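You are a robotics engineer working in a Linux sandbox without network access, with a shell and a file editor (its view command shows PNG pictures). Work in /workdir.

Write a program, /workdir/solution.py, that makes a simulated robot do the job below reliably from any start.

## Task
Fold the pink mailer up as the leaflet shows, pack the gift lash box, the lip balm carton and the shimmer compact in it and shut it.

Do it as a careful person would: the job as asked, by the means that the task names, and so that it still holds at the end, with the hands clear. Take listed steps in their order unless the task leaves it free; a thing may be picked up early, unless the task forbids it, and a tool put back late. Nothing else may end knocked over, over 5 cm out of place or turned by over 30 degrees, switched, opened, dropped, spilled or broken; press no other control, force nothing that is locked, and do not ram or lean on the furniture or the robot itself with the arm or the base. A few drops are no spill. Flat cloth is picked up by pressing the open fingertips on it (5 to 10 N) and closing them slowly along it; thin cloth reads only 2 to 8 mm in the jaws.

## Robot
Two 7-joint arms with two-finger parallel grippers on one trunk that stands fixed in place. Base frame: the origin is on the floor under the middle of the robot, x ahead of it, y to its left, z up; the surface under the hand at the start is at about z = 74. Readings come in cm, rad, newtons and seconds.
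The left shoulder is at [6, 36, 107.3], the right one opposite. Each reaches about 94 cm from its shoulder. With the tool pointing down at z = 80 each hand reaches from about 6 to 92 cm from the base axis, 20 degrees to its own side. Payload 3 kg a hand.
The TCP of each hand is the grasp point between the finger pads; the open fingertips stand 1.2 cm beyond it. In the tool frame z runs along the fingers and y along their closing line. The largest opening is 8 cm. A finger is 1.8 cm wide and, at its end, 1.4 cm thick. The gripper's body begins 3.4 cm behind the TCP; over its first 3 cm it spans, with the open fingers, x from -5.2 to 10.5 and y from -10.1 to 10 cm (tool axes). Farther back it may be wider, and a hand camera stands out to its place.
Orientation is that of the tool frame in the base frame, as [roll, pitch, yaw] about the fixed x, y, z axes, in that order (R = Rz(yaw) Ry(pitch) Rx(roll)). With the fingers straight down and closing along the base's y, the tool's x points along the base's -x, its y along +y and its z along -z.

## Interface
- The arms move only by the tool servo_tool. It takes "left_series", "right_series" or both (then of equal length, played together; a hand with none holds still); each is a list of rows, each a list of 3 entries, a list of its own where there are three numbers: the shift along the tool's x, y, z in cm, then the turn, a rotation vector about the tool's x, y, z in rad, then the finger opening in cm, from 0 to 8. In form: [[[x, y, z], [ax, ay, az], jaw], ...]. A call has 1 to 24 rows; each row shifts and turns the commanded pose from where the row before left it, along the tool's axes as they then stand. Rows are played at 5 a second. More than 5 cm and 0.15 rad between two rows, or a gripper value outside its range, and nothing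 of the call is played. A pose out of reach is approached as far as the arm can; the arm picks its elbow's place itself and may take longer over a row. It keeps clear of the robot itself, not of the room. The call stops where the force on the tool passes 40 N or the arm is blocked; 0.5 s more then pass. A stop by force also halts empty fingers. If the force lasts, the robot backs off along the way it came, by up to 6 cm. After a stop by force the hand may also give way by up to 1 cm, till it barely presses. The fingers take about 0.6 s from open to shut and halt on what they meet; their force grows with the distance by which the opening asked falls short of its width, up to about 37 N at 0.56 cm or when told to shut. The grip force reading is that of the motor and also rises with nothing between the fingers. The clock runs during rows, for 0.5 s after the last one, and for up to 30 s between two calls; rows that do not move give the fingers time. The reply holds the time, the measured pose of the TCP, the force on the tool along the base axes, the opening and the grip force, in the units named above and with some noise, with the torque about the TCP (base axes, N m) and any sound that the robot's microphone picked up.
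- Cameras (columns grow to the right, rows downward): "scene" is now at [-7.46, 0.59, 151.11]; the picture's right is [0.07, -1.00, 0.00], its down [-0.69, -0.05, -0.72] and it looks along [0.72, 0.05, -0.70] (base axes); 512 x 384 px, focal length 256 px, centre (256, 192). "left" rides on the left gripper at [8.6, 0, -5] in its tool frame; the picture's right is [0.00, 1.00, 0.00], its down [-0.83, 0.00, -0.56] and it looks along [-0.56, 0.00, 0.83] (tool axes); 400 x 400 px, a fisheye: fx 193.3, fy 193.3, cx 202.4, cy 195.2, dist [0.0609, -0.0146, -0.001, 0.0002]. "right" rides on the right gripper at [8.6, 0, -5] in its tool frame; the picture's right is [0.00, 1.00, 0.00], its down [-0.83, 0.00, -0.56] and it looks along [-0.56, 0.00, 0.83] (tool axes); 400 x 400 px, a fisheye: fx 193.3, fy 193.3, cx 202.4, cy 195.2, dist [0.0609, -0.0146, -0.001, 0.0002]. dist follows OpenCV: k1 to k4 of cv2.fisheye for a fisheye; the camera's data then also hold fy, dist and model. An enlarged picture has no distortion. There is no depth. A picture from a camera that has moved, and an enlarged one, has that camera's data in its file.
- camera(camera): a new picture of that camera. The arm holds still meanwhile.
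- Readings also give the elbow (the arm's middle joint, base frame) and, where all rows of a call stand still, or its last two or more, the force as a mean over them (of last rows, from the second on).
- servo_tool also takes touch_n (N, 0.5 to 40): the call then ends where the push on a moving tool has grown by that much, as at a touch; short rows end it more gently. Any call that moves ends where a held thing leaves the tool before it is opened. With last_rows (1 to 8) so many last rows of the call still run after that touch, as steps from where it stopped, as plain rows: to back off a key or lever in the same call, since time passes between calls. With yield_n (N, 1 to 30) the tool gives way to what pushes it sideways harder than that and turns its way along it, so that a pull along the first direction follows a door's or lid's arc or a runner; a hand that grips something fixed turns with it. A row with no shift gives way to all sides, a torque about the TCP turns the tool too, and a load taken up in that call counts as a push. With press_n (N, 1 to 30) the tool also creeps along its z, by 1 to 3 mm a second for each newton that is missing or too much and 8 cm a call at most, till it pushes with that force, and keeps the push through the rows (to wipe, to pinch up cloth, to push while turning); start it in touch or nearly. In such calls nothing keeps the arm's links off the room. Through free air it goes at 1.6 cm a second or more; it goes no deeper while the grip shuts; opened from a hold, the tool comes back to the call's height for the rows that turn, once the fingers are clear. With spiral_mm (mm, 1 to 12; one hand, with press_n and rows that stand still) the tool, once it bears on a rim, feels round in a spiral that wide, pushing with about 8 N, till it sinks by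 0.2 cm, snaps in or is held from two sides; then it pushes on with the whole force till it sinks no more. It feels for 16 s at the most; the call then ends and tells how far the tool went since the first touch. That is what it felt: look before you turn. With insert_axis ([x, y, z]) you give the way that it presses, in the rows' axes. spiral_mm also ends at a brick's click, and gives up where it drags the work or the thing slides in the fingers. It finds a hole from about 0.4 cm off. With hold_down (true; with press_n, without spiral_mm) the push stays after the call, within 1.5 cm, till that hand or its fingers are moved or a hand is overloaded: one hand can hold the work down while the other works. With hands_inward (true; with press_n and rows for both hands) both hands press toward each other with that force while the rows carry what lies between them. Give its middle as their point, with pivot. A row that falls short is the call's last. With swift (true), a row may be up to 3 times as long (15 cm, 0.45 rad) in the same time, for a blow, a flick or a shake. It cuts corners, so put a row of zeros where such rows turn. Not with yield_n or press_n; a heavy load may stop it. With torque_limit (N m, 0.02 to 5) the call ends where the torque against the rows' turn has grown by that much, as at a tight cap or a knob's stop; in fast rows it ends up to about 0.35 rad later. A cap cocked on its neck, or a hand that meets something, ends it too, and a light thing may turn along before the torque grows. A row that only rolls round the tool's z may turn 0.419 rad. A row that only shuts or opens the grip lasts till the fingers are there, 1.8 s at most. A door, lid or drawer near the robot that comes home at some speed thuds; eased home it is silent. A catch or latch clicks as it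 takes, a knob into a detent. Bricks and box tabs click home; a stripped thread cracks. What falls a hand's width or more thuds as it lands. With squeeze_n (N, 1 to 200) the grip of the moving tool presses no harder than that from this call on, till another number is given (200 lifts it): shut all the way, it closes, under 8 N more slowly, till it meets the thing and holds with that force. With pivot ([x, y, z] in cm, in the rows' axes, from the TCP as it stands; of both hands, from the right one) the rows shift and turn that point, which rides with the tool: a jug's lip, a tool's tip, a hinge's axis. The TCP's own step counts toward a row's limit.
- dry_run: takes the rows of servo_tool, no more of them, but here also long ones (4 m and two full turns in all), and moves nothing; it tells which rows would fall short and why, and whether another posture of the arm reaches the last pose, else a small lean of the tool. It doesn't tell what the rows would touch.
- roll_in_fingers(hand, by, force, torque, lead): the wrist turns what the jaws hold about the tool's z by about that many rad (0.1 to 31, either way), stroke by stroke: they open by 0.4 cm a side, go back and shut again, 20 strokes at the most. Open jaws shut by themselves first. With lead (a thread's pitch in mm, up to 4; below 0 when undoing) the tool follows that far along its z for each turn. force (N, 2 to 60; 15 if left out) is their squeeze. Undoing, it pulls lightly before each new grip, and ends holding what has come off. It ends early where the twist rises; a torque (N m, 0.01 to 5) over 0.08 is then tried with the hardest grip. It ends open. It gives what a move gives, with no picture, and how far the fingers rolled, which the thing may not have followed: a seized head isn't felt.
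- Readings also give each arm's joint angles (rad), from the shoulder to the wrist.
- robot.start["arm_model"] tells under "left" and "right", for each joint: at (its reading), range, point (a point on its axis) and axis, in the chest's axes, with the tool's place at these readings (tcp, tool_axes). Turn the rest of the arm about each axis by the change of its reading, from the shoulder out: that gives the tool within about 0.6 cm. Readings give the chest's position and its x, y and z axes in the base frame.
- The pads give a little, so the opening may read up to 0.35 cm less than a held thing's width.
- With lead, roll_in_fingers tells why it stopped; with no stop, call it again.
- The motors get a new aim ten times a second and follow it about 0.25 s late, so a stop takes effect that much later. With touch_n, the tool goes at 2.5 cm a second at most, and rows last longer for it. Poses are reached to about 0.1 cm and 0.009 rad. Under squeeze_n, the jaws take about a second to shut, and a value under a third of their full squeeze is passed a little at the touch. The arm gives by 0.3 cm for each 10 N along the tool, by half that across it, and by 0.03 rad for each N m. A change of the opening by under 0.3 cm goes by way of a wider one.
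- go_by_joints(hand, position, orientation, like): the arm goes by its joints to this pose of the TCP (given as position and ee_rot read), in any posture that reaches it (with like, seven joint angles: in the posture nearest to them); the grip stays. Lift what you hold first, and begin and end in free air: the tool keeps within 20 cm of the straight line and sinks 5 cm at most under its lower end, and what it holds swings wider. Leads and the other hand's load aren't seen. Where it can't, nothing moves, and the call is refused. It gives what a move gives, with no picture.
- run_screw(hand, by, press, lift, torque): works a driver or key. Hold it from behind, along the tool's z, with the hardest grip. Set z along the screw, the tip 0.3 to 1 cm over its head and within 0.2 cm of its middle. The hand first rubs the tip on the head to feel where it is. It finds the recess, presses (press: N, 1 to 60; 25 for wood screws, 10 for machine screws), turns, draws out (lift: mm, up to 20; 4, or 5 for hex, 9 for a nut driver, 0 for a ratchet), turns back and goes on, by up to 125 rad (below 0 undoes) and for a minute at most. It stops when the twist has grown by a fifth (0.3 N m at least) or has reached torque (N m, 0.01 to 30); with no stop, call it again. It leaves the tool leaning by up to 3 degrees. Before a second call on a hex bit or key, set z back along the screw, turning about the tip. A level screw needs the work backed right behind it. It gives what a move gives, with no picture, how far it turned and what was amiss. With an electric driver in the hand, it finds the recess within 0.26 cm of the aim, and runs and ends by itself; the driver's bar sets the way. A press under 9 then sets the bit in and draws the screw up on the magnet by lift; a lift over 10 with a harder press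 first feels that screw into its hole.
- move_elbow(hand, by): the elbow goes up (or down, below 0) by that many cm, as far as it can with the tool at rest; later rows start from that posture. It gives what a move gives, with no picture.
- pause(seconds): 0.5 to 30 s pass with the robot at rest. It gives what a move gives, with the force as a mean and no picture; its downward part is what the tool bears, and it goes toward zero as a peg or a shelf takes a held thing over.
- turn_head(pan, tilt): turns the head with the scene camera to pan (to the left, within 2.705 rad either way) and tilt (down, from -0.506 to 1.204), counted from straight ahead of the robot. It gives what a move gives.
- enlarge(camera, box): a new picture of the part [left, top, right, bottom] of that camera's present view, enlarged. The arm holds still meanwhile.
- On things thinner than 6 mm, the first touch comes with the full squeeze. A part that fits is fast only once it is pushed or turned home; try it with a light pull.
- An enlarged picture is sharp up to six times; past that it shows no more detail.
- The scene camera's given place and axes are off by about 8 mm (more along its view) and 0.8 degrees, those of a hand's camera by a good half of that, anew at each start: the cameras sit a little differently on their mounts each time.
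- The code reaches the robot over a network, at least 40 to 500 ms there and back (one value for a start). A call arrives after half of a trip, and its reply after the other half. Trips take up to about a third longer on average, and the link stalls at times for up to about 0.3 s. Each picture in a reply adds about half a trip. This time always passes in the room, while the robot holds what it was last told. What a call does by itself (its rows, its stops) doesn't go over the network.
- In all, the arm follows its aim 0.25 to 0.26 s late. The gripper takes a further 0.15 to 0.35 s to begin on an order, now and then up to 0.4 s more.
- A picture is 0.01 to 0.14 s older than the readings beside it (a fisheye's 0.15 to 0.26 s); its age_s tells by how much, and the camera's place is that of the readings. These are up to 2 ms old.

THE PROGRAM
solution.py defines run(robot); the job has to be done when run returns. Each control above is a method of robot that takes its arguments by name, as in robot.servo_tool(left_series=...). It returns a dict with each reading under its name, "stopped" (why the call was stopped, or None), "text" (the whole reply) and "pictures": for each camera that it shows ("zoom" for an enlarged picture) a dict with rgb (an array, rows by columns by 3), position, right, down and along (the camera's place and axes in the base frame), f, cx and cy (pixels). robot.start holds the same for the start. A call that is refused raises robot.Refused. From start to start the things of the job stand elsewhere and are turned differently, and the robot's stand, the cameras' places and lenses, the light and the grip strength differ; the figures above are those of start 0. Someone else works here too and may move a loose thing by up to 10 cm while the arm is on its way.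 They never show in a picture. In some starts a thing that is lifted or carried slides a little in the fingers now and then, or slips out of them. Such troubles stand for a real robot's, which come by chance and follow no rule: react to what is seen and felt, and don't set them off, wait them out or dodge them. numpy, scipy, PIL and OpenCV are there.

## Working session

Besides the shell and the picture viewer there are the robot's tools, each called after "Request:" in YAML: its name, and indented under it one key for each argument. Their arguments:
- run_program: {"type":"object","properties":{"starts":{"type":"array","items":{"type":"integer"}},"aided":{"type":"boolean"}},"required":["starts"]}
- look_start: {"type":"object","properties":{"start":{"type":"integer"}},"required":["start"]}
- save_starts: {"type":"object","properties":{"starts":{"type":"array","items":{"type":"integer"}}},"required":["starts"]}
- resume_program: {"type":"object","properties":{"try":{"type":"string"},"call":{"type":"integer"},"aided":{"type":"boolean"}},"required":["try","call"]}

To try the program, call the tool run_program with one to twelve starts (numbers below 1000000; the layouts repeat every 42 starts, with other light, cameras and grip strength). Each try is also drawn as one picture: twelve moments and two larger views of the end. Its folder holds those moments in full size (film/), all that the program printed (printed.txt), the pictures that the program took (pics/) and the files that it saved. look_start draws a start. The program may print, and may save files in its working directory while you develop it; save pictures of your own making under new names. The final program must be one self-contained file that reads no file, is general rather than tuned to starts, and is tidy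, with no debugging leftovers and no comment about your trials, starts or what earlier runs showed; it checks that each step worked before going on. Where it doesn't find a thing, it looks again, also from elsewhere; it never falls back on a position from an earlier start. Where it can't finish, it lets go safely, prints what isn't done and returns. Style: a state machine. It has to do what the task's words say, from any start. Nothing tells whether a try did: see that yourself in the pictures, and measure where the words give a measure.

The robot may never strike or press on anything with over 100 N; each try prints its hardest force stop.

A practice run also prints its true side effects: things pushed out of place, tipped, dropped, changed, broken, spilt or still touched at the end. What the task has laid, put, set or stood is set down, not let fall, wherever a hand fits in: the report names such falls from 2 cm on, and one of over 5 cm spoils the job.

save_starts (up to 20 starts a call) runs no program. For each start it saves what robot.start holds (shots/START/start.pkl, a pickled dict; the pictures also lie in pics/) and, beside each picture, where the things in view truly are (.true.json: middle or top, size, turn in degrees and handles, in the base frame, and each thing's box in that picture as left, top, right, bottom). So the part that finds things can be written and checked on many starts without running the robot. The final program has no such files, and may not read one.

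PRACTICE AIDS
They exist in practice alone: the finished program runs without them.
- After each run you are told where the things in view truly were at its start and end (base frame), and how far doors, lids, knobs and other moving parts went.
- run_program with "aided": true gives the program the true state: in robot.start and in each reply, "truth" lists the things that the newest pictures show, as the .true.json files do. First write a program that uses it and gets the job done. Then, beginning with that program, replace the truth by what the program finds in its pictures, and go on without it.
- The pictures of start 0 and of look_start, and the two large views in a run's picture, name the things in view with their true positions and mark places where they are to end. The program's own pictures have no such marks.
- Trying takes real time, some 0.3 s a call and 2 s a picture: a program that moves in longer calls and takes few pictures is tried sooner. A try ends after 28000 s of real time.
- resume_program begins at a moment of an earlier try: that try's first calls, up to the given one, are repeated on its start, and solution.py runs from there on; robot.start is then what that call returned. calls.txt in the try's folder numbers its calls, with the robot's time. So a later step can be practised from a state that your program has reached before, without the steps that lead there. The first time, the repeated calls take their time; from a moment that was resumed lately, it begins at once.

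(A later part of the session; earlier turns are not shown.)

```bash
cd /workdir; cat dev/lib.py; cat dev/steps.py
```

```text
import re
import numpy as np
from scipy.spatial.transform import Rotation as Rot
np.set_printoptions(precision=2,suppress=True,linewidth=200)
def rz(a): return Rot.from_euler('z',a,degrees=True).as_matrix()
def ry(a): return Rot.from_euler('y',a,degrees=True).as_matrix()
def rx(a): return Rot.from_euler('x',a,degrees=True).as_matrix()
DOWN=np.diag([-1.,1,-1])
def V(*a): return np.array(a,float)
def cos(a): return np.cos(np.radians(a))
def sin(a): return np.sin(np.radians(a))
HAND={1:'right',-1:'left'}
def split(h,p,R):
    """tilt vector and heading of a tool pose; the heading is wrapped so that the last joint stays in range"""
    z=-R[:,2]; ax=np.cross(V(0,0,1),z); n=np.linalg.norm(ax)
    t=ax/n*np.arctan2(n,z[2]) if n>1e-9 else ax
    T=Rot.from_rotvec(-t).as_matrix()@R@DOWN
    az=np.degrees(np.arctan2(p[1]-(36 if h=='left' else -36),p[0]-6))
    return t,(np.degrees(np.arctan2(T[1,0],T[0,0]))-az+180)%360-180+az
STRICT=True
class Abort(Exception): pass
class Bot:
    def __init__(s,robot):
        s.robot=robot; s.r=robot.start; s.T={}; s.n=0; s.last=[]; s.heard=''
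        s.upd(s.r)
        if 'left_position' not in s.r: s.call('pause',seconds=0.5)
        s.cmd={h:s.pose(h) for h in ('left','right')}
        s.jaw={h:(8 if s.r[h+'_width']>7.8 else 0 if s.r[h+'_width']<1.2 else s.r[h+'_width']) for h in ('left','right')}
    def upd(s,r):
        if 'left_position' in r: s.r=r
        for l in r.get('text','').split('\n'):
            if l.startswith('heard'): s.heard+=l; print('   HEARD',s.n,l)
        t=r.get('truth')
        if t:
            if isinstance(t,dict): t=t.get('things',[])
            for x in t: s.T[x['name']]=x
            s.last=t
        return r
    def call(s,name,**k):
        s.n+=1
        return s.upd(getattr(s.robot,name)(**k))
    def pose(s,h): return np.array(s.r[h+'_position']), Rot.from_euler('xyz',s.r[h+'_ee_rot']).as_matrix()
    def force(s,h): return np.array(s.r[h+'_contact_force'])
    def tip(s,h): p,R=s.pose(h); return p+1.2*R[:,2]
    def pic(s,c='scene',box=None):
        if box is None: return s.call('camera',camera=c)['pictures'][c]
        return s.call('enlarge',camera=c,box=[float(b) for b in box])['pictures']['zoom']
    def wait(s,t): return s.call('pause',seconds=t)
    def move(s,left=None,right=None,step=3.0,astep=0.11,quiet=False,**kw):
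        """each: list of (p,R,jaw) waypoints, same count for both"""
        W={h:w for h,w in (('left',left),('right',right)) if w}
        n=len(next(iter(W.values())))
        seq={h:[] for h in W}; cur={h:s.cmd[h]+(s.jaw[h],) for h in W}
        for i in range(n):
            m=1; T={}
            for h in W:
                p,R,j=W[h][i]; T[h]=split(h,*cur[h][:2]),split(h,p,R); (t0,y0),(t1,y1)=T[h]
                turn=np.hypot(np.linalg.norm(t1-t0),np.radians(y1-y0))
                m=max(m,int(np.ceil(np.linalg.norm(p-cur[h][0])/step-1e-6)),int(np.ceil(turn/astep-1e-6)))
            for h in W:
                p,R,j=W[h][i]; p0,R0,j0=cur[h]; (t0,y0),(t1,y1)=T[h]
                if j is None: j=j0
                for k in range(1,m+1): seq[h].append((p0+(p-p0)*k/m,Rot.from_rotvec(t0+(t1-t0)*k/m).as_matrix()@rz(y0+(y1-y0)*k/m)@DOWN,j))
                cur[h]=(p,R,j)
        N=len(next(iter(seq.values())))
        a=0; base=dict(s.cmd)
        while a<N:
            args={}
            for h in W:
                p0,R0=base[h]; rows=[]
                for p,R,j in seq[h][a:a+24]:
                    rows.append([[float(x) for x in R0.T@(p-p0)],[float(x) for x in Rot.from_matrix(R0.T@R).as_rotvec()],float(j)]); p0,R0=p,R
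                    s.jaw[h]=j
                args[h+'_series']=rows; base[h]=(p0,R0)
            r=s.call('servo_tool',**args,**kw)
            if r['stopped'] and 'left the tool' in r['stopped']:
                m=re.search(r'row (\d+)',r['stopped']); print('   (left the tool)',m and m.group(1),len(rows))
                a+=min(int(m.group(1)),len(rows)) if m else len(rows); a=min(a,N-1); r['stopped']=None
                for h in W: base[h]=s.pose(h)
                continue
            if r['stopped']: break
            a+=24
        bad=False
        for h in W:
            p,R=s.pose(h); far=np.linalg.norm(p-cur[h][0])>0.9 or Rot.from_matrix(R.T@cur[h][1]).magnitude()>0.06
            bad=bad or (((far and 'press_n' not in kw and np.linalg.norm(s.force(h))<8) or r['stopped']) and 'touch_n' not in kw)
            e=np.linalg.norm(p-cur[h][0]); free=np.linalg.norm(s.force(h))<2.8
            if r['stopped'] or 'yield_n' in kw or (free and (e>0.35 or far)): s.cmd[h]=(p,R)
            elif 'press_n' in kw: s.cmd[h]=(p-V(0,0,kw['press_n']/20),R)
            else: s.cmd[h]=cur[h][:2]
            if free and e>0.35: print('   off',h,p-cur[h][0],r[h+'_joint angles'])
        if not quiet or bad:
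            for h in W:
                p,R=s.pose(h)
                print(f"#{s.n} t={r['time_s']} {h[0]} e",p-cur[h][0],f"{np.degrees(Rot.from_matrix(R.T@cur[h][1]).magnitude()):.1f}d F",r[h+'_contact_force'],'w',r[h+'_width'],(r['stopped'] or '')[:70])
        if bad and STRICT and (r['stopped'] or max(np.linalg.norm(s.pose(h)[0]-cur[h][0]) for h in W)>2): print(r['text'][-300:]); raise Abort()
        extra=[l for l in r['text'].split('\n') if not l.startswith(('left','right','time','chest','head','truth','stopped','stops so'))]
        if extra and (bad or any(w in r['text'] for w in('click','thud','heard','sound'))): print('   TEXT',' | '.join(extra)[:400])
        return r
    def go(s,h,*w,**k): return s.move(**{h:list(w)},**k)
    def shift(s,h,d,jaw=None,**k): p,R=s.cmd[h]; return s.go(h,(p+d,R,jaw),**k)
    def grip(s,h,jaw,**k): p,R=s.cmd[h]; return s.go(h,(p,R,jaw),**k)
PIV={'back wall':(0,6.4),'front wall':(0,-6.4),'left outer wall':(-10.33,0),'right outer wall':(10.33,0)}
class Frame:
    def __init__(s,x,y,yaw,z=74): s.o=V(x,y,z); s.yaw=yaw; s.R=rz(yaw)
    def p(s,*a): return s.o+s.R@V(*a).ravel()
    def d(s,*a): return s.R@V(*a).ravel()
    def inv(s,p): return s.R.T@(np.array(p)-s.o)
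    def sub(s,x,y,yaw): o=s.p(x,y,0); return Frame(o[0],o[1],s.yaw+yaw,o[2])
    def tool(s,cam,pitch=0,roll=0):
        """cam: direction of tool +x; pitch>0 raises the camera side (hand leans away from the camera side)"""
        return s.R@rz(cam+180)@DOWN@ry(pitch)@rx(roll)
    def __repr__(s): return f'Frame({s.o[0]:.2f},{s.o[1]:.2f},{s.yaw:.2f})'
def true_frame(b):
    m=b.T['pink mailer']; yaw=m['yaw']
    A=[(0,0)];B=[m['centre'][:2]]
    for x in b.last:
        n=x['name'][12:]
        if n in PIV: A.append(PIV[n]);B.append(x['pivot'][:2])
    A=np.array(A,float);B=np.array(B);a=A-A.mean(0);c=B-B.mean(0)
    if len(A)>2:
        y=np.degrees(np.arctan2((a[:,0]*c[:,1]-a[:,1]*c[:,0]).sum(),(a*c).sum())); yaw=yaw+np.clip((y-yaw+180)%360-180,-.5,.5)
    o=B.mean(0)-rz(yaw)[:2,:2]@A.mean(0)
    return Frame(o[0],o[1],yaw)
def at(p,R,jaw=0,off=(0,0,1.2)): return (p-R@V(*off),R,jaw)
def snap(b,F,w=26,c=(0,4,3),more=()):
    if not hasattr(b,'cam'): b.cam=b.pic('scene')
    P=b.cam; A={}
    for cc,ww in [(c,w)]+list(more):
        q=F.p(*cc)-P['position']; z=q@P['along']
        u=P['cx']+P['f']*(q@P['right'])/z; v=P['cy']+P['f']*(q@P['down'])/z; ww=P['f']*ww/z
        r=b.pic('scene',[max(0,u-ww),max(0,v-ww*.75),min(512,u+ww),min(384,v+ww*.75)])
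        for x in b.last:
            if 'now' in x: A[''.join(w[0] for w in x['name'].split()[2:])]=x['now']
    m=b.T['pink mailer']
    print(f'   snap#{b.n}',m['centre'],m['yaw'],'tilt',m['tilt'],' '.join(f'{k}={v:.0f}' for k,v in A.items())); return r
def touch(b,h,d,dist,n=3,step=0.06):
    r=b.shift(h,d*dist,step=step,touch_n=n)
    return r['stopped']
def hold(b,h,F,xy,R,n=20,z=0.28,up=8,jaw=8,side=V(0,0,0)):
    low=abs(R[2,0])*0.87
    b.go(h,at(F.p(*xy,up),R,jaw),at(F.p(*xy,z+low+0.6),R,jaw),quiet=True)
    b.go(h,at(F.p(*xy,z+low),R,jaw),step=0.2,quiet=True)
    p,R=b.cmd[h]
    kw=dict(press_n=n,hold_down=True,insert_axis=[float(x) for x in R.T@V(0,0,-1)])
    out=p-V(6,36 if h=='left' else -36,0); out[2]=0; out/=np.linalg.norm(out)
    d=(side-0.3*n*out)/22
    b.go(h,*[(p+d*min(1,i/5),R,jaw) for i in range(1,10)],**kw)
def tail():
    for i in range(40): print(' '*100)
def run(robot):
    try: run_(robot)
    except Abort: print('ABORT')
    finally: tail()
def ang(b,h):
    b.pic(h); return ' '.join(f"{''.join(w[0] for w in x['name'].split()[2:])}={x['now']:.0f}" for x in b.last if 'now' in x and abs(x['now'])>0.6)
def rot(ax,a): return Rot.from_rotvec(np.array(ax)*np.radians(a)).as_matrix()
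def now(b,h,name): b.pic(h); return [x['now'] for x in b.last if x['name'].endswith(name)]
Z=V(0,0,1)
def lerp(x,xs,ys): return float(np.interp(x,xs,ys))
def state(b,h,t='',q=False):
    b.pic(h); m=b.T['pink mailer']; b.last=[x for x in b.last if x['name'].split()[2:3]!=['left' if h=='right' else 'right']]
    print(f'   [{t}]#{b.n}',m['centre'],m['yaw'],'tilt',m['tilt'],' '.join(f"{''.join(w[0] for w in x['name'].split()[2:])}={x['now']:.0f}" for x in b.last if 'now' in x and abs(x['now'])>1.5),'L',b.force('left'),'R',b.force('right'),np.round(b.r[h+'_joint angles'],1) if q else '')
def walk(b,h,H,v,L,cam,W,n,rise,psi):
    """get a fingertip's face under the edge of a flat flap; returns B(u,w,rho,psi,phi), edge u, give, rho"""
    S=W+2.8; R0=H.tool(cam); sy=np.sign(R0[:,1]@H.d(0,1,0)); sx=-np.sign(R0[:,0]@H.d(1,0,0))
    oA=(0.87*sx,sy*S/2,1.2); oB=(0.87*sx,-sy*S/2,1.2)
    def Rr(rho,psi,phi=0): return rot(H.d(0,1,0),phi)@rot(Z,psi)@rot(H.d(1,0,0),rho)@R0
    A=lambda u,w,rho,psi: at(H.p(u,v+S/2,w),Rr(rho,psi),W,oA)
    B=lambda u,w,rho,psi,phi=0: at(H.p(u,v-S/2,w),Rr(rho,psi,phi),W,oB)
    def where(o): p,Q=b.pose(h); return H.inv(p+Q@V(*o))
    def fu(): return H.R.T@b.force(h)
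    z=0.06; u=L-n/22
    b.go(h,A(L+0.7,10,0,psi),A(L+0.7,1.2,0,psi),quiet=True)
    b.go(h,*[A(L+0.7,w,0,psi) for w in (0.8,0.5,0.3,0.18,z)],A(u,z,0,psi),step=0.12,quiet=True) 
    for i in range(3):
        f=fu()[0]; print('   press',where(oA),fu())
        if f>n*0.78: break
        u-=np.clip((n-f)/20,0.1,0.4); b.go(h,A(u,z,0,psi),step=0.1,quiet=True)
    e=where(oA)[0]; rho=np.degrees(np.arcsin(rise/S))
    b.go(h,*[A(u,z+S*sin(a),a,psi) for a in np.linspace(0,rho,7)[1:]],*[A(u,z+rise,rho,a) for a in np.linspace(psi,0,4)[1:]],*[B(u,z,rho,a) for a in np.linspace(0,-psi,4)[1:]],quiet=True)
    print('   B in',where(oB),fu())
    return B,e,e-u,rho
def front_wall(b,F,h='right',g='left'):
    hold(b,g,F,(-3.5,3),F.tool(90,-35),n=20,side=F.d(0,-3,0))
    H=F.sub(0,-6.4,-90); L=6.3; psi=5; rise=0.5
    B,e,d,rho=walk(b,h,H,5,L,0,2,9,rise,psi)
    def Q(w,phi): return B(e-L+np.sqrt(L*L-(w+rise-0.1)**2)-rise*np.tan(np.radians(phi))-lerp(w,[1.5,4],[d*0.85,0.15]),w,rho,-psi,phi)
    b.go(h,*[Q(0.06+1.74*sin(a),a) for a in np.linspace(2,16,8)],*[Q(w,16) for w in np.linspace(0.7,2.6,9)],*[Q(w,16) for w in np.linspace(2.9,4.8,7)])
    def S(a): k=lerp(a,[60,90],[1,0]); return B(e-L+4.85*cos(a)/sin(a)+0.14,4.85,rho*k,-psi*k,16*k)
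    b.go(h,*[S(a) for a in range(60,97,4)],quiet=True); b.wait(2); state(b,h,'fw up')
    b.go(h,*[S(a) for a in (80,65)],B(7,4.85,0,0,0),B(7,12,0,0,0),step=1,quiet=True)
    b.shift(g,V(0,0,3),quiet=True); b.shift(g,V(0,10,15),quiet=True)
def wall_grip(F,h,x,a,jaw,r=3.6,z=0):
    """jaws round the front wall standing at angle a"""
    R=rot(F.d(1,0,0),90-a)@F.tool(0 if h=='right' else 180)
    return at(F.p(x,-6.4-r*cos(a),z+0.14+r*sin(a)),R,jaw)
def pinch_front(b,F,h,x,a=58,upto=90):
    b.go(h,wall_grip(F,h,x,a,5,14),wall_grip(F,h,x,a,5,7.5),quiet=True)
    b.go(h,wall_grip(F,h,x,a,5),step=1,quiet=True); b.grip(h,0,squeeze_n=200)
    if upto!=a: b.go(h,*[wall_grip(F,h,x,t,0) for t in np.linspace(a,upto,8)[1:]],quiet=True)
def carry(b,F,G,h,x,a):
    n=int(max(np.linalg.norm(G.o-F.o)/1.0,abs(G.yaw-F.yaw)/3))+2
    P=[Frame(*(F.o+(G.o-F.o)*t)[:2],F.yaw+(G.yaw-F.yaw)*t) for t in np.linspace(0,1,n)]
    b.go(h,*[wall_grip(f,h,x,a,0,z=0.4) for f in P],wall_grip(G,h,x,a,0))
def let_go_front(b,F,h,x,a):
    b.go(h,wall_grip(F,h,x,a,6),quiet=True); b.go(h,wall_grip(F,h,x,a,6,14),quiet=True)
def tilted(F,w,axis,y,a):
    """pose w turned by a about the line along X through (y, table)"""
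    p,R,j=w; Q=rot(F.d(*axis),a); c=F.p(0,y,0); return (c+Q@(p-c),Q@R,j)
def back_wall(b,F,h='left',g='right',top=150):
    s=-1
    def tool(phi,lead=0): return rot(Z,s*lead)@rot(F.d(0,s,0),phi)@F.tool(90+90*s)
    def S(a,r=13.8):
        lead=18*sin(a)*lerp(a,[35,70],[0,1]); phi=lerp(a,[90,140],[86,76])
        k=0.87*abs(cos(a))+1.4*abs(sin(a))+0.14
        return at(F.p(s*11.5,6.4+r*cos(a)+k*sin(a),0.14+r*sin(a)-k*cos(a)),tool(phi,lead),0)
    T=lambda x,w,phi: at(F.p(s*x,20.2,w),tool(phi),0)
    G=lambda t: (tilted(F,wall_grip(F,g,3,58,0),(1,0,0),30.8,-t)[0],wall_grip(F,g,3,58,0)[1],0)
    b.move(**{h:[T(18,12,45),T(18,1.2,45)],g:[G(0),G(0)]},quiet=True)
    b.go(g,*[G(t) for t in np.linspace(0,22,6)],quiet=True)
    b.go(h,T(13.2,1.2,45),step=1.2,quiet=True)
    t=np.linspace(0,1,13)[1:]
    b.move(**{h:[T(lerp(k,[0,1],[13.2,11.5]),lerp(k,[0,1],[1.2,5.8]),lerp(k,[0,1],[45,86])) for k in t],g:[G(22*(1-k)) for k in t]})
    let_go_front(b,F,g,3,58); state(b,h,'let go')
    hold(b,g,F,(1,-0.5),F.tool(-90),n=15,z=1.2,up=12); state(b,h,'held')
    b.go(h,*[S(a) for a in range(32,86,4)],quiet=True)
    b.go(h,*[S(a) for a in (70,55,42,30)],quiet=True); state(b,h,'back off')
    b.shift(g,V(0,0,10),quiet=True)
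    hold(b,g,F,(20.5,0),F.tool(0,-8),n=18,up=10); state(b,h,'held 2')
    b.go(h,*[S(a,lerp(a,[50,120],[14.3,13.4])) for a in range(40,141,5)],quiet=True); state(b,h,'140')
    P=lambda a: press_pose(F,a)
    b.shift(g,V(0,0,4),quiet=True); b.go(g,at(F.p(21,4,12),F.tool(10),8),at(F.p(19,10,12),F.tool(90),8),off(P(118),F.d(0,2,3)),quiet=True); state(b,g,'above',1); F1=true_frame(b); P=lambda a: press_pose(F1,a)
    b.go(g,*[P(a) for a in np.linspace(118,146,8)],quiet=True); state(b,g,'146')
    b.go(g,*[P(a) for a in np.linspace(146.5,158,20)],quiet=True); state(b,g,'pressed'); b.wait(6); state(b,g,'pressed')
    b.go(g,*[P(a) for a in np.linspace(158,118,8)],off(P(118),F.d(0,2,3)),at(F.p(21,10,12),F.tool(90),8),at(F.p(28,0,16),F.tool(0),8),quiet=True)
    b.go(h,*[S(a,13.4) for a in np.linspace(140,75,14)],quiet=True); state(b,h,'rest')
    b.shift(h,F.d(s*10,0,4),quiet=True)
def press_pose(F,a): return against(F.p(3,6.4+5.2*cos(a),0.14+5.2*sin(a)),F.d(0,-sin(a),cos(a)),F.tool(90),8)
def lean(F,cam,out=0,back=0,s=1):
    """hand heading cam, leaning toward the side s and toward the lid"""
    t=F.d(-back,s*out,0); return Rot.from_rotvec(np.radians(t)).as_matrix()@F.tool(cam)
def level(F,s,phi,az=0):
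    """fingers pointing in from the side s, camera up; az swings the wrist to the front"""
    return rot(Z,-s*az)@rot(F.d(0,s,0),phi)@F.tool(90+90*s)
def against(c,n,R,jaw=0,one=None):
    """fingertips pushing along n on the plane through c; one: direction of the only finger that touches"""
    m=R.T@n; o=V(0.87*np.clip(m[0]*8,-1,1),(1.4 if one is None else 0.7)*np.clip(m[1]*3,-1,1),0)
    return at(c-n*(0.14+n@(R@o)),R,jaw,(0,0 if one is None else np.sign(R[:,1]@one)*(jaw/2+0.7),1.2))
def off(w,d,jaw=None): return (w[0]+d,w[1],w[2] if jaw is None else jaw)
def ear_pose(F,s,side,wall,a,R,height,r,*k):
    up=F.d(0,side*cos(wall),sin(wall)); inw=F.d(0,-side*sin(wall),cos(wall)); out=F.d(s,0,0)
    return against(F.p(10*s,6.4*side,0.14)+up*height+(out*cos(a)+inw*sin(a))*r,inw*cos(a)-out*sin(a),R,*k)
def grip_pose(F,s,x=6,a=88,jaw=0,z=0): return wall_grip(F,HAND[s],s*x,a,jaw,z=z)
def bear(b,h,n):
    for i in range(3):
        f=b.force(h)[2]
        if abs(f-n)<3: break
        b.shift(h,V(0,0,-np.clip((n-f)/19,-0.5,0.6)),step=0.25,quiet=True)
    print('   bear',b.force(h))
def take_front(b,F,s,a=55,x=6):
    g=HAND[s]
    b.go(g,grip_pose(F,s,x,a,5,z=10),wall_grip(F,g,s*x,a,5,7.5),quiet=True)
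    b.go(g,grip_pose(F,s,x,a,5 if a<80 else 3),step=1,quiet=True); b.grip(g,0,quiet=True)
    b.go(g,*[grip_pose(F,s,x,t) for t in np.linspace(a,88,7 if a<80 else 2)[1:]],quiet=True)
def move_box(b,F,G,s,x=6):
    n=int(max(np.linalg.norm(G.o-F.o)/1.5,abs(G.yaw-F.yaw)/3))+2
    P=[Frame(*(F.o+(G.o-F.o)*t)[:2],F.yaw+(G.yaw-F.yaw)*t) for t in np.linspace(0,1,n)]
    b.go(HAND[s],*[grip_pose(f,s,x,z=0.4) for f in P],grip_pose(G,s,x),quiet=True)
def leave_front(b,F,s,a=55,x=6):
    g=HAND[s]
    b.go(g,*[grip_pose(F,s,x,t) for t in np.linspace(88,a,5 if a<80 else 1)],grip_pose(F,s,x,a,3),quiet=True)
    b.go(g,wall_grip(F,g,s*x,a,3,8),off(grip_pose(F,s,x,88,3,z=14),F.d(s*16,-3,0)),quiet=True)
def front_ear(F,s,a): return ear_pose(F,s,-1,88,a,level(F,s,70),4.4,lerp(a,[30,130],[4.2,3.3]),8,F.d(0,1,0))
def back_ear1(F,s,bw,a):
    R=level(F,s,75,0)
    if a>=0: return ear_pose(F,s,1,bw,a,R,4.4,4.6)
    return off(ear_pose(F,s,1,bw,0,R,4.4,4.6),F.d(s*(cos(a)-1),-sin(a),0)*5.9)
def back_ear2(F,s,bw,a): return ear_pose(F,s,1,bw,a,lean(F,-90,lerp(a,[90,140],[12,20]),-28,s),lerp(a,[90,130],[4.0,4.6]),lerp(a,[30,110],[4.4,3.5]),8,F.d(-s,0,0))
def ears(b,F,s,bw,again=False):
    h=HAND[s]; out=F.d(s*4,0,0)
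    P=lambda a: front_ear(F,s,a); a0=50 if again else -14
    b.go(h,off(P(a0),out+V(0,0,5)),off(P(a0),out),quiet=True)
    b.go(h,P(a0),*[P(a) for a in np.linspace(a0+9,158,16)],quiet=True); b.wait(2); state(b,h,'front ear')
    b.go(h,*[P(a) for a in np.linspace(158,74,7)[1:]],off(P(72),2*out),quiet=True)
    P=lambda a: back_ear1(F,s,bw,a)
    if not again:
        b.go(h,off(P(-14),out),off(P(-60),1.6*out),P(-60),*[P(a) for a in np.linspace(-48,72,13)],quiet=True); b.wait(1); state(b,h,'back ear 1')
        b.go(h,P(55),P(38),off(P(38),1.5*out),quiet=True)
    P=lambda a: back_ear2(F,s,bw,a)
    b.go(h,at(F.p(s*23,0,9),F.tool(-90),8),off(P(25),out+V(0,0,2)),off(P(25),out),quiet=True); state(b,h,'between',1)
    b.go(h,*[P(a) for a in np.linspace(25,149,14)],quiet=True); b.wait(4); state(b,h,'back ear 2',1)
    b.go(h,*[P(a) for a in np.linspace(149,72,7)[1:]],off(P(72),out+V(0,0,2)),at(F.p(s*23,-1,10),F.tool(-90),0),quiet=True)
def chain(o,t,r):
    """point of the inner wall's outer face, r from its hinge; outer wall at o, both top creases together at t"""
    d=V(cos(o+t),sin(o+t))
    return V(0,0.14)+6.3*V(cos(o),sin(o))+0.68*V(cos(o+t/2),sin(o+t/2))+r*d+0.14*V(d[1],-d[0])
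def flap_pose(F,s,o,t):
    u,w=chain(o,t,4.0); n=F.d(-s*sin(o+t),0,cos(o+t))
    return against(F.p(s*(10.33+u),-3.5,w)+0.14*n,n,level(F,s,lerp(o,[12,35,70],[55,72,78]),lerp(o,[30,80],[0,15])))
def under_flap(F,s,x,z): return at(F.p(s*x,-3.5,z),level(F,s,55),0)
def raise_flap(b,F,s):
    h=HAND[s]; g=HAND[-s]
    b.move(**{h:[under_flap(F,s,26.5,8),under_flap(F,s,26.5,1.6)],g:[grip_pose(F,-s),grip_pose(F,-s,z=6)]},quiet=True)
    b.go(h,under_flap(F,s,21.8,1.6),step=1.2,quiet=True); state(b,h,'under')
    b.go(g,grip_pose(F,-s,z=0.5),grip_pose(F,-s,z=-0.1),grip_pose(F,-s,z=-0.7),step=0.8,quiet=True); bear(b,g,16); state(b,h,'down')
    b.go(h,*[flap_pose(F,s,o,8) for o in np.linspace(14,90,13)],*[flap_pose(F,s,90,t) for t in np.linspace(20,62,5)],quiet=True); state(b,h,'flap up')
    b.go(h,flap_pose(F,s,85,40),flap_pose(F,s,65,30),flap_pose(F,s,40,25),off(flap_pose(F,s,40,25),F.d(s*3,0,2)),quiet=True)
def straddle(F,s,o,t,r,phi,jaw=None,gap=0,y=-1):
    """inner finger on the inner wall; without jaw, the outer finger stands gap outside the upright outer wall"""
    n=V(sin(o+t),-cos(o+t)); P=chain(o,t,r)+n*1.4*max(0,sin(o+t+phi))
    if jaw is None: jaw=(0.14+gap-P[0])/cos(phi)
    R=lean(F,-90,phi,0,s); sy=-np.sign(R[:,1]@F.d(s,0,0))
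    return at(F.p(s*(10.33+P[0]),y,P[1]),R,jaw,(0,sy*jaw/2,1.2))
def side_path(F,s):
    S=lambda *a,**k: straddle(F,s,*a,**k)
    return {'start':[off(S(40,22,3.2,36,5.6),F.d(s*3,0,0))],
     'up':[S(o,24,3.2,lerp(o,[40,90],[36,30]),5.6) for o in np.linspace(40,90,7)],
     'level':[S(90,t,3.2,28,5.6) for t in np.linspace(35,86,8)],
     'in':[S(90,t,3.2,26,gap=g) for t,g in((88,0.9),(90,0.5),(92,0.2),(94,0),(96,0),(98,0))],
     'down':[S(90,t,lerp(t,[100,145],[3.2,4.4]),lerp(t,[100,145],[25,4]),gap=0.05) for t in np.linspace(103,145,11)]}
def ridge(F,s,j,z,gap=0): return at(F.p(s*(10.47+gap-max(j,0.96)/2),-1,z),F.tool(-90),j)
def press_down(b,h,n,rows=12,jaw=None,extra=None):
    p,R=b.cmd[h]; out=p-V(6,36 if h=='left' else -36,0); out[2]=0; out/=np.linalg.norm(out); d=-0.3*n*out/22
    return b.go(h,*[(p+d*min(1,i/6)+(0 if extra is None else extra(i)),R,jaw) for i in range(1,rows+1)],press_n=n,insert_axis=[float(x) for x in R.T@V(0,0,-1)])
def side_up(b,F,s):
    h=HAND[s]
    def show(t):
        b.pic(h); o,w,i=[b.T[f'pink mailer {h} '+n]['now'] for n in('outer wall','wall top','inner wall')]
        x=10.33+6.3*cos(o)+0.68*cos(o+w)+6.42*cos(o+w+i); z=0.14+6.3*sin(o)+0.68*sin(o+w)+6.42*sin(o+w+i)
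        print(f'{t} #{b.n} o:{o} w:{w} i:{i} tab {x:.3f} {z:.3f} bw:{b.T["pink mailer back wall"]["now"]} tip',F.inv(b.tip(h)),'w',b.r[h+'_width'],b.r[h+'_finger_force'],'F',F.R.T@b.force(h))
    b.go(h,*[w for P in side_path(F,s).values() for w in P],quiet=True); show('145')
    b.go(h,*[ridge(F,s,j,2.55,0.05) for j in (3.2,2.8,2.4,2.0,1.6,1.25)],*[ridge(F,s,0.5,2.55)]*8,quiet=True); show('tight')
    for i in range(2):
        f=F.R.T@b.force(h)
        if abs(f[0])<3: break
        F=F.sub(np.clip(f[0]/22,-0.4,0.4),0,0); b.go(h,ridge(F,s,0.5,2.55),quiet=True); show('centre')
    out=F.p(s*10,0,0)-V(6,-36*s,74); out/=np.linalg.norm(out)
    def P(z,jaw,x=0): return off(ridge(F,s,0.9,z),-out*0.25*max(0,2.2-z)-F.d(s*x,0,0),jaw)
    def dwell(z,jaw,n,x=0,**k): b.go(h,P(z,jaw,x),*[P(z,jaw,x+0.012*i) for i in range(1,n)],step=0.25,quiet=True,**k)
    b.heard=''
    b.go(h,*[P(z,1.1) for z in (2.5,2.45,2.4,2.3)],P(1.3,1.1),step=0.3,quiet=True); show('feel')
    k=np.clip(b.force(h)[2]/max(0.5,F.inv(b.tip(h))[2]-1.3),16,32); depth=lambda n: 2.15-n/k; print('   k',k)
    for i in range(3):
        dwell(depth(26),1.1,9,squeeze_n=200); show('pre')
        if 'click' in b.heard: break
        b.go(h,P(2.4,1.1),step=0.5,quiet=True); b.go(h,*[P(2.4,0)]*8,squeeze_n=7,quiet=True); show('held')
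        dwell(depth(31),0,11,squeeze_n=13+2*i); show('pressed')
        if 'click' in b.heard: break
        dwell(depth(31),1.1,8,0.13,squeeze_n=200); show('loose')
        if 'click' in b.heard: break
        b.go(h,P(2.45,1.1),step=0.5,quiet=True); b.go(h,*[P(2.45,0.5)]*6,*[P(z,1.1) for z in (2.44,2.4,2.3)],quiet=True); show('again')
    dwell(depth(27),1.4,6,0.1,squeeze_n=200); show('home')
    b.go(h,P(2.4,1.4),P(2.8,3),P(10,3),step=1.2,quiet=True); show('off')
def item_pose(x,z,jaw):
    az=np.degrees(np.arctan2(x['centre'][1]+36,x['centre'][0]-6)); psi=(x['yaw']+90-az+90)%180-90+az
    return at(V(*x['centre'][:2],z),rz(psi)@DOWN,jaw)
def drop_pose(F,x,z,jaw=0): return at(F.p(x,0,z),lean(F,-90,-x*2.2*(abs(x)<9),0),jaw)
def pack(b,F):
    h='right'
    for n,x,w in(('gift lash box',-4.9,4.5),('lip balm carton',-0.1,4.5),('shimmer compact',4.9,5)):
        t=b.T[n]
        b.go(h,item_pose(t,88,8),item_pose(t,80,8),quiet=True); b.pic(h); t=b.T[n]; print(t['centre'])
        b.go(h,item_pose(t,77.5,8),quiet=True); b.go(h,item_pose(t,75.15,8),step=0.8,quiet=True); b.grip(h,0,squeeze_n=20)
        b.go(h,item_pose(t,85,0),drop_pose(F,28,11),drop_pose(F,x,11),drop_pose(F,x,4),quiet=True); b.go(h,drop_pose(F,x,2.2),step=0.5)
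        b.grip(h,w+0.5,quiet=True); b.go(h,drop_pose(F,x,11,w+0.5),quiet=True); state(b,h,n); print(F.inv(b.T[n]['centre']),b.T[n]['yaw'])
        b.go(h,drop_pose(F,28,11,8),quiet=True)
TOP=6.42; HY=6.89; LAM=-4.5
def lid_pt(F,x,lam,r): return F.p(x,HY-r*sin(lam),TOP+r*cos(lam))
def tuck_grip(F,s,t,jaw,x=5.8,lam=-3):
    Q=rot(F.d(1,0,0),t+lam)
    return at(lid_pt(F,0,lam,12.46)+Q@F.d(s*x,0,3.2),Q@level(F,s,70),jaw)
def fold_tuck(b,F,s):
    h=HAND[s]
    b.go(h,tuck_grip(F,s,0,5,18),tuck_grip(F,s,0,5),quiet=True); b.grip(h,0)
    b.go(h,*[tuck_grip(F,s,t,0) for t in np.linspace(0,92,14)]); b.wait(1); state(b,h,'tuck')
    b.go(h,*[tuck_grip(F,s,t,0) for t in np.linspace(92,48,5)],tuck_grip(F,s,48,3),quiet=True)
    b.go(h,tuck_grip(F,s,48,3,19),quiet=True); state(b,h,'tuck off')
def wing_push(F,s,a): return against(lid_pt(F,s*9.22,LAM,6)+F.d(s*cos(a),-sin(a),0)*3.4,F.d(-s*sin(a),-cos(a),0),level(F,s,88))
def wing_jaws(F,s,x,front,gap,jaw=None): return at(lid_pt(F,s*x,LAM,6)+F.d(0,gap/2-front,0),level(F,s,88),gap if jaw is None else jaw)
def fold_wing(b,F,s):
    h=HAND[s]; P=lambda a: wing_push(F,s,a)
    b.go(h,off(P(-30),F.d(s*7,0,0)),P(-30),*[P(a) for a in np.linspace(-10,80,9)],quiet=True); state(b,h,'wing 80')
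    b.go(h,*[wing_jaws(F,s,9.95,3.4,j) for j in (1,2,3,4.4,4.4,4.4)],quiet=True)
    b.go(h,wing_jaws(F,s,6.2,3.4,4.4),step=0.6,quiet=True); state(b,h,'wing in')
    b.go(h,*[wing_jaws(F,s,6.2,f,j) for f,j in ((3,3.7),(2.5,3.0),(2,2.3),(1.4,1.6))],wing_jaws(F,s,6.2,0.8,1,0),quiet=True); b.wait(5); state(b,h,'wing shut')
    b.go(h,*[wing_jaws(F,s,6.2,f,j) for f,j in ((1.5,2),(2.4,3.2),(3.4,4.4),(3.4,4.4))],wing_jaws(F,s,10.5,3.4,4.4),step=1.2,quiet=True); b.go(h,wing_jaws(F,s,19,3.4,4.4),quiet=True); state(b,h,'wing off')
def backstop(F,y=0,x=-6.0):
    R=level(F,-1,72,-25); return off(against(F.p(x,6.72,4.2),F.d(0,-1,0),R),F.d(0,y,0))
def corner(F,lam,t,phi,give=0,jaw=4.0,x=-5.5):
    R=lean(F,0,0,-phi); sy=-np.sign(R[:,1]@F.d(0,1,0)); th=lam+t
    n=F.d(0,cos(th),sin(th)); c=lid_pt(F,x,lam,12.46)+F.d(0,-sin(th),cos(th))*2.9+n*(0.14+1.4*max(0,sin(90+phi-th)))
    return at(c+F.d(0,give,0),R,jaw,(0,sy*jaw/2,1.2))
def on_lid(F,lam,phi,jaw,r=9.2,x=-5.5):
    R=lean(F,0,0,-phi); sy=np.sign(R[:,1]@F.d(0,1,0))
    return at(lid_pt(F,x,lam,r)+F.d(0,cos(lam),sin(lam))*0.14,R,jaw,(0,sy*jaw/2,1.2))
LID=[(-4,30,0,0),(-4,50,0,0),(-1,65,0,0),(3,80,0,0),(8,95,0,0),(14,105,3,0),(22,110,8,0.1),(30,112,13,0.3),(38,113,18,0.45),(46,113,23,0.6),(53,113,28,0.65),(59,113,32,0.7),(64,113,35,0.7),(68,112,35,0.7),(71,110,35,0.7)]
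def shut(b,F):
    h='right'
    b.go('left',off(backstop(F,3),F.d(-14,0,8)),off(backstop(F,3),F.d(-8,0,0)),backstop(F,1),quiet=True); b.go('left',backstop(F),step=0.4,quiet=True)
    W=[corner(F,*k) for k in LID]
    b.go(h,off(W[0],F.d(24,0,5)),off(W[0],V(0,0,5)),W[0],quiet=True)
    for a,e in((1,4),(4,6),(6,8),(8,10),(10,13),(13,15)): b.go(h,*W[a:e],step=1,quiet=True); state(b,h,'lid %d %d'%LID[e-1][:2]); snap(b,F,16,(0,0,8))
    b.go(h,*[on_lid(F,lerp(k,[0,1],[71,76]),35*(1-k),4+2.5*k) for k in np.linspace(0.2,1,6)],quiet=True); state(b,h,'on lid')
    b.go(h,on_lid(F,92,0,6.5),step=0.5,quiet=True); b.wait(2); state(b,h,'pressed')
    b.shift(h,V(0,0,10),quiet=True); b.go('left',backstop(F,2),off(backstop(F,2),F.d(-14,0,6)),quiet=True); b.wait(3); state(b,h,'end')
def angles(b,F):
    snap(b,F,18,(0,0,4)); return {''.join(w[0] for w in x['name'].split()[2:]):x['now'] for x in b.T.values() if 'now' in x}
def hand_over(b,F,s,x=6,x_old=6):
    """the hand of side s takes the upright front wall and the other lets go"""
    g=HAND[s]; h=HAND[-s]
    b.go(g,grip_pose(F,s,x+6,88,4,z=9),grip_pose(F,s,x,88,4,z=5),quiet=True); b.go(g,grip_pose(F,s,x,88,4),step=1,quiet=True); b.grip(g,0,quiet=True)
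    b.go(h,grip_pose(F,-s,x_old,88,3),quiet=True); b.go(h,grip_pose(F,-s,x_old,88,3,z=5),grip_pose(F,-s,x_old+6,88,3,z=9),quiet=True)
```

```bash
cd /workdir; cat dev/kin.py dev/geo.py dev/e12.py dev/e16.py mk.sh pr.sh mont.py
```

```text
AM={'left': {'at': [0.13177, 0.24504, 0.08186, 1.96437, -0.02478, 0.93305, 0.22619], 'range': [[-2.86234, 2.86234], [-1.72788, 1.72788], [-2.86234, 2.86234], [0.10472, 3.03687], [-2.86234, 2.86234], [-0.57596, 3.12414], [-3.64774, 2.07694]], 'point': [[6.0, 36.0, 0.0], [6.0, 36.0, 0.0], [13.6, 34.99, 30.66], [21.42, 33.28, 28.66], [56.32, 25.47, 12.42], [56.32, 25.47, 12.42], [64.9, 23.5, 1.72]], 'axis': [[0.0, 0.0, -1.0], [0.1313, 0.9913, 0.0], [-0.2405, 0.0319, -0.9701], [0.2095, 0.9776, -0.0198], [-0.783, 0.1798, 0.5954], [0.2239, 0.9746, 0.0001], [-0.0001, 0.0, 1.0]], 'slides': [False, False, False, False, False, False, False], 'tcp': [64.9, 23.5, -8.28], 'tool_axes': [[-1.0, -0.0004, -0.0001], [-0.0004, 1.0, 0.0], [0.0001, 0.0, -1.0]]}, 'right': {'at': [0.08535, 0.02025, 0.07121, 2.10679, -0.00175, 1.01473, 0.15708], 'range': [[-2.86234, 2.86234], [-1.72788, 1.72788], [-2.86234, 2.86234], [0.10472, 3.03687], [-2.86234, 2.86234], [-0.57596, 3.12414], [-3.64774, 2.07694]], 'point': [[6.0, -36.0, 0.0], [6.0, -36.0, 0.0], [6.64, -35.95, 31.59], [14.78, -34.66, 31.43], [51.3, -28.88, 18.16], [51.3, -28.88, 18.16], [59.99, -27.5, 7.46]], 'axis': [[0.0, 0.0, 1.0], [-0.0852, 0.9964, 0.0], [0.0201, 0.0017, 0.9998], [-0.1558, 0.9878, 0.0014], [0.8388, 0.1331, -0.5279], [-0.1568, 0.9876, 0.0], [0.0, 0.0, -1.0]], 'slides': [False, False, False, False, False, False, False], 'tcp': [59.99, -27.5, -2.54], 'tool_axes': [[-1.0, -0.0004, 0.0], [-0.0004, 1.0, 0.0], [0.0, 0.0, -1.0]]}}
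CH=V(0,0,107.3)
def rodr(k,a):
    K=np.array([[0,-k[2],k[1]],[k[2],0,-k[0]],[-k[1],k[0],0]]); return np.eye(3)+np.sin(a)*K+(1-np.cos(a))*K@K
class Arm:
    def __init__(s,h):
        m=AM[h]; s.at=np.array(m['at']); s.lim=np.array(m['range']); s.P=np.array(m['point'])+CH; A=np.array(m['axis']); s.A=A/np.linalg.norm(A,axis=1)[:,None]
        s.tcp=np.array(m['tcp'])+CH; s.R=np.array(m['tool_axes']).T
    def fk(s,q):
        R=np.eye(3); t=np.zeros(3); P=[];A=[]
        for i in range(7):
            P.append(R@s.P[i]+t); A.append(R@s.A[i]); Q=rodr(s.A[i],q[i]-s.at[i]); t=R@(s.P[i]-Q@s.P[i])+t; R=R@Q
        p=R@s.tcp+t; P=np.array(P);A=np.array(A)
        return p,R@s.R,np.r_[np.cross(A,p-P).T/100,A.T],P
    def ik(s,q,p,R,bias=None,k=0,it=12,lam=0.02):
        q=np.array(q,float)
        for i in range(it):
            a,Q,J,_=s.fk(q); e=np.r_[(p-a)/100,Rot.from_matrix(R@Q.T).as_rotvec()]
            Ji=J.T@np.linalg.inv(J@J.T+lam**2*np.eye(6)); d=Ji@e
            if bias is not None and i<it-4: d+=(np.eye(7)-Ji@J)@(k*(bias-q))
            q=np.clip(q+d*min(1,0.4/(np.abs(d).max()+1e-9)),*s.lim.T)
        return q,np.linalg.norm(e[:3])*100+np.linalg.norm(e[3:])*20
ARM={h:Arm(h) for h in AM}
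def dense(h,W,step=3,astep=0.11):
    out=[]
    for (p0,R0,_),(p,R,_) in zip(W,W[1:]):
        (t0,y0),(t1,y1)=split(h,p0,R0),split(h,p,R)
        m=max(1,int(np.ceil(np.linalg.norm(p-p0)/step)),int(np.ceil(np.hypot(np.linalg.norm(t1-t0),np.radians(y1-y0))/astep)))
        out+=[(p0+(p-p0)*k/m,Rot.from_rotvec(t0+(t1-t0)*k/m).as_matrix()@rz(y0+(y1-y0)*k/m)@DOWN) for k in range(1,m+1)]
    return out
def follow(h,q,W,**k):
    A=ARM[h]; p,R,_,_=A.fk(q); worst=0
    for p,R in dense(h,[(p,R,0)]+list(W)): q,e=A.ik(q,p,R,**k); worst=max(worst,e)
    return q,worst
def swivel(h,p,R,sw):
    s=1 if h=='right' else -1; A=ARM[h]; S=V(6,-s*36,107.3); az=s*np.arctan2(p[1]-S[1],p[0]-6)
    q,_=A.ik(V(az,0.2,0,2.0,0,0.9,az),p,R,it=30)
    def ang(q):
        P=A.fk(q)[3]; ax=P[4]-S; ax/=np.linalg.norm(ax); up=Z-ax*ax[2]; up/=np.linalg.norm(up); e=P[3]-S
        return np.degrees(np.arctan2(e@np.cross(ax,up)*s,e@up))
    for i in range(120):
        a=ang(q)
        if abs(a-sw)<1.5: break
        n=np.linalg.svd(A.fk(q)[2])[2][-1]
        q,_=A.ik(q+0.05*n*np.sign((ang(q+0.01*n)-a)*(sw-a)+1e-12),p,R,it=3)
    return q
def park(b,F,s,sw=0,jaw=0):
    h=HAND[s]; w=at(F.p(s*27,-3,16),F.tool(-90),jaw); b.go(h,w,step=4.5,astep=0.14,quiet=True)
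    q=swivel(h,w[0],w[1],sw); q0=np.array(b.r[h+'_joint angles'])
    if np.abs(q-q0).max()>0.3:
        t=b.r['time_s']; b.call('go_by_joints',hand=h,position=[float(x) for x in w[0]],orientation=[float(x) for x in Rot.from_matrix(w[1]).as_euler('xyz')],like=[float(x) for x in q])
        print('   park',h,q0,q,np.array(b.r[h+'_joint angles']),f"{b.r['time_s']-t:.1f}s",b.pose(h)[0]-w[0]); b.cmd[h]=w[:2]
exec(open('/workdir/dev/lib.py').read()); exec(open('/workdir/dev/steps.py').read())
import cv2
def rect(a,b,c,d): return [(a,c),(b,c),(b,d),(a,d)]
PAN={'floor':(None,None,None,rect(-10.33,10.33,-6.4,6.4)),
 'fw':('floor',(0,-6.4),(-1,0),rect(-10,10,-12.7,-6.4)),'bw':('floor',(0,6.4),(1,0),rect(-10,10,6.4,12.7)),
 'l':('bw',(0,12.7),(1,0),rect(-9.22,9.22,12.7,25.16)),'tf':('l',(0,25.16),(1,0),[(-8.7,25.16),(8.7,25.16),(8.7,29.3),(7.2,30.8),(-7.2,30.8),(-8.7,29.3)])}
for s,n in((1,'r'),(-1,'l')):
    m=lambda P:[(s*x,y) for x,y in P]
    PAN[n+'fe']=('fw',(10*s,0),(0,-s),m([(10,-6.7),(10,-12.55),(13.6,-12.3),(15.9,-11),(15.9,-7.1)]))
    PAN[n+'be']=('bw',(10*s,0),(0,-s),m([(10,6.7),(10,12.55),(13.6,12.3),(15.9,11),(15.9,7.1)]))
    PAN[n+'ow']=('floor',(10.33*s,0),(0,-s),m(rect(10.33,16.63,-6.55,6.55)))
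    PAN[n+'wt']=(n+'ow',(16.63*s,0),(0,-s),m(rect(16.63,17.31,-6.2,6.2)))
    PAN[n+'iw']=(n+'wt',(17.31*s,0),(0,-s),m([(17.31,-6.2),(23.52,-5.9),(23.52,5.9),(17.31,6.2)]))
    PAN[n+'lw']=('l',(9.22*s,0),(0,-s),m([(9.22,12.8),(11.3,13.6),(13.3,15.5),(14.6,18.1),(14.6,22.7),(9.22,24.5)]))
def samp(P):
    P=np.array(P,float); out=[]
    for a,b in zip(P,np.roll(P,-1,0)): out+=list(np.linspace(a,b,int(np.linalg.norm(b-a)/0.3)+2))
    for x in np.arange(P[:,0].min(),P[:,0].max(),0.5):
        for y in np.arange(P[:,1].min(),P[:,1].max(),0.5):
            if cv2.pointPolygonTest(P.astype('f4'),(x,y),False)>0: out.append((x,y))
    return np.c_[np.array(out),np.full(len(out),0.14)]
PTS={n:samp(p[3]) for n,p in PAN.items()}
def blank(**A):
    T={};out={}
    for n,(par,pv,ax,_) in PAN.items():
        if par is None: T[n]=(np.eye(3),np.zeros(3))
        else:
            Q=rot((*ax,0),A.get(n,0)); c=V(*pv,0.14); R,t=T[par]; T[n]=(R@Q,R@(c-Q@c)+t)
        out[n]=PTS[n]@T[n][0].T+T[n][1]
    return out
def boxes(w):
    B={'body':(-2.2,2.2,-10.2,10.2,-6,-3.4),'body2':(-3.1,3.1,-9.8,9.8,-10.3,-6),'block':(-5.2,-3,-2.5,2.5,-9.5,-4.5),'cam':(3,10.5,-2.2,2.2,-7,-3.3),'wrist':(-4.6,4.6,-4.6,4.6,-32,-10.3)}
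    for s in(1,-1):
        B['tip%+d'%s]=(-.87,.87,*sorted((s*w/2,s*(w/2+1.4))),-.6,1.2); B['base%+d'%s]=(-1.05,1.05,*sorted((s*(w/2+.5),s*(w/2+2.6))),-3.4,-1.4)
    return B
def sd(q,b):
    b=np.array(b).reshape(3,2); d=np.abs(q-b.mean(1))-(b[:,1]-b[:,0])/2
    return (np.linalg.norm(np.maximum(d,0),axis=1)+np.minimum(d.max(1),0)).min()
def hand_pts(w):
    p,R,j=w; out={}
    for n,b in boxes(j).items():
        g=np.stack(np.meshgrid(*[np.linspace(b[i],b[i+1],int((b[i+1]-b[i])/1)+2) for i in(0,2,4)]),-1).reshape(-1,3); out[n]=g@R.T+p
    return out
def check(w,B,other=None,lim=1.0,t=''):
    p,R,j=w; res=[]; O=dict(B)
    if other is not None: O.update({'o_'+k:v for k,v in hand_pts(other).items()})
    for n,b in boxes(j).items():
        for k,P in O.items():
            d=sd((P-p)@R,b)
            if d<lim: res.append((d,f'{n}/{k}'))
    for n,P in hand_pts(w).items():
        if P[:,2].min()<lim: res.append((P[:,2].min(),n+'/table'))
    print(t,' '.join(f'{k}={d:.1f}' for d,k in sorted(res)[:7]))
F0=Frame(0,0,0,0)
def see(b,F,*a): snap(b,F,*a); F=true_frame(b); print(F,'call',b.n); return F
def run_(robot):
    b=Bot(robot); G=Frame(47,24,-90)
    back_wall(b,G); park(b,G,-1,50); park(b,G,1); F=see(b,G)
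    take_front(b,F,1); G=Frame(52,22,-90); move_box(b,F,G,1); F=see(b,G)
    ears(b,F,-1,90); park(b,F,-1); hand_over(b,F,-1); park(b,F,1); F=see(b,F)
    ears(b,F,1,88); park(b,F,1); F=see(b,F,16)
    raise_flap(b,F,1); snap(b,F,16,(8,0,4)); print(b.n); side_up(b,F,1); park(b,F,1)
    if angles(b,F)['row']<80: return
    G=Frame(52,14,-90); move_box(b,F,G,-1); hand_over(b,G,1); park(b,G,-1); F=see(b,G)
    raise_flap(b,F,-1); side_up(b,F,-1); park(b,F,-1); leave_front(b,F,1,88)
    if angles(b,F)['low']<80: return
    park(b,F,1); F=see(b,F,40,(20,0,0))
    pack(b,F); park(b,F,1); F=see(b,F)
    take_front(b,F,-1,88); bear(b,'left',12); fold_tuck(b,F,1); fold_wing(b,F,1); park(b,F,1)
    hand_over(b,F,1,5); park(b,F,-1); bear(b,'right',12); fold_wing(b,F,-1); leave_front(b,F,1,88,5); park(b,F,-1); park(b,F,1); F=see(b,F)
    shut(b,F); park(b,F,1); snap(b,F,16)
def see(b,F,*a): snap(b,F,*a); F=true_frame(b); print(F,'call',b.n); return F
def run_(robot):
    b=Bot(robot); F=see(b,Frame(51.7,14.6,-90),40,(20,0,0)); A=angles(b,F)
    if A.get('low',0)<80 or A.get('row',0)<80: return
    for n,c,y in (('gift lash box',(69.8,-24.9),-7),('lip balm carton',(61.1,-23.9),-7),('shimmer compact',(52.4,-22.8),-97)): b.T.setdefault(n,{'centre':c,'yaw':y})
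    pack(b,F); park(b,F,1); F=see(b,F); b.grip('right',0,squeeze_n=200,quiet=True)
    take_front(b,F,-1,88); bear(b,'left',12); F=see(b,F); fold_tuck(b,F,1); F=see(b,F); fold_wing(b,F,1); park(b,F,1)
    hand_over(b,F,1,5); park(b,F,-1); bear(b,'right',12); F=see(b,F); fold_wing(b,F,-1); leave_front(b,F,1,88,5); park(b,F,-1); park(b,F,1); F=see(b,F)
    shut(b,F); park(b,F,1); snap(b,F,16)
#!/bin/bash
cd /workdir; cat dev/lib.py "$@" > solution.py; python3 -m py_compile solution.py
#!/bin/bash
cd /workdir; d=$(ls -d runs/* | tail -1); echo $d; grep -v '^ *$' $d/printed.txt | sed -E 's/ [a-z]{1,3}=-?0\b//g' | cut -c1-${1:-150}
import sys
from PIL import Image, ImageDraw
# usage: mont.py out cols scale files...
out,cols,scale=sys.argv[1],int(sys.argv[2]),float(sys.argv[3])
ims=[Image.open(f).convert('RGB') for f in sys.argv[4:]]
ims=[i.resize((int(i.width*scale),int(i.height*scale)),Image.LANCZOS) for i in ims]
w=max(i.width for i in ims);h=max(i.height for i in ims)
W=Image.new('RGB',(w*cols,h*((len(ims)+cols-1)//cols)))
for k,i in enumerate(ims):
    ImageDraw.Draw(i).text((3,3),sys.argv[4+k].split('/')[-1],fill=(255,255,0))
    W.paste(i,(w*(k%cols),h*(k//cols)))
W.save(out)
```

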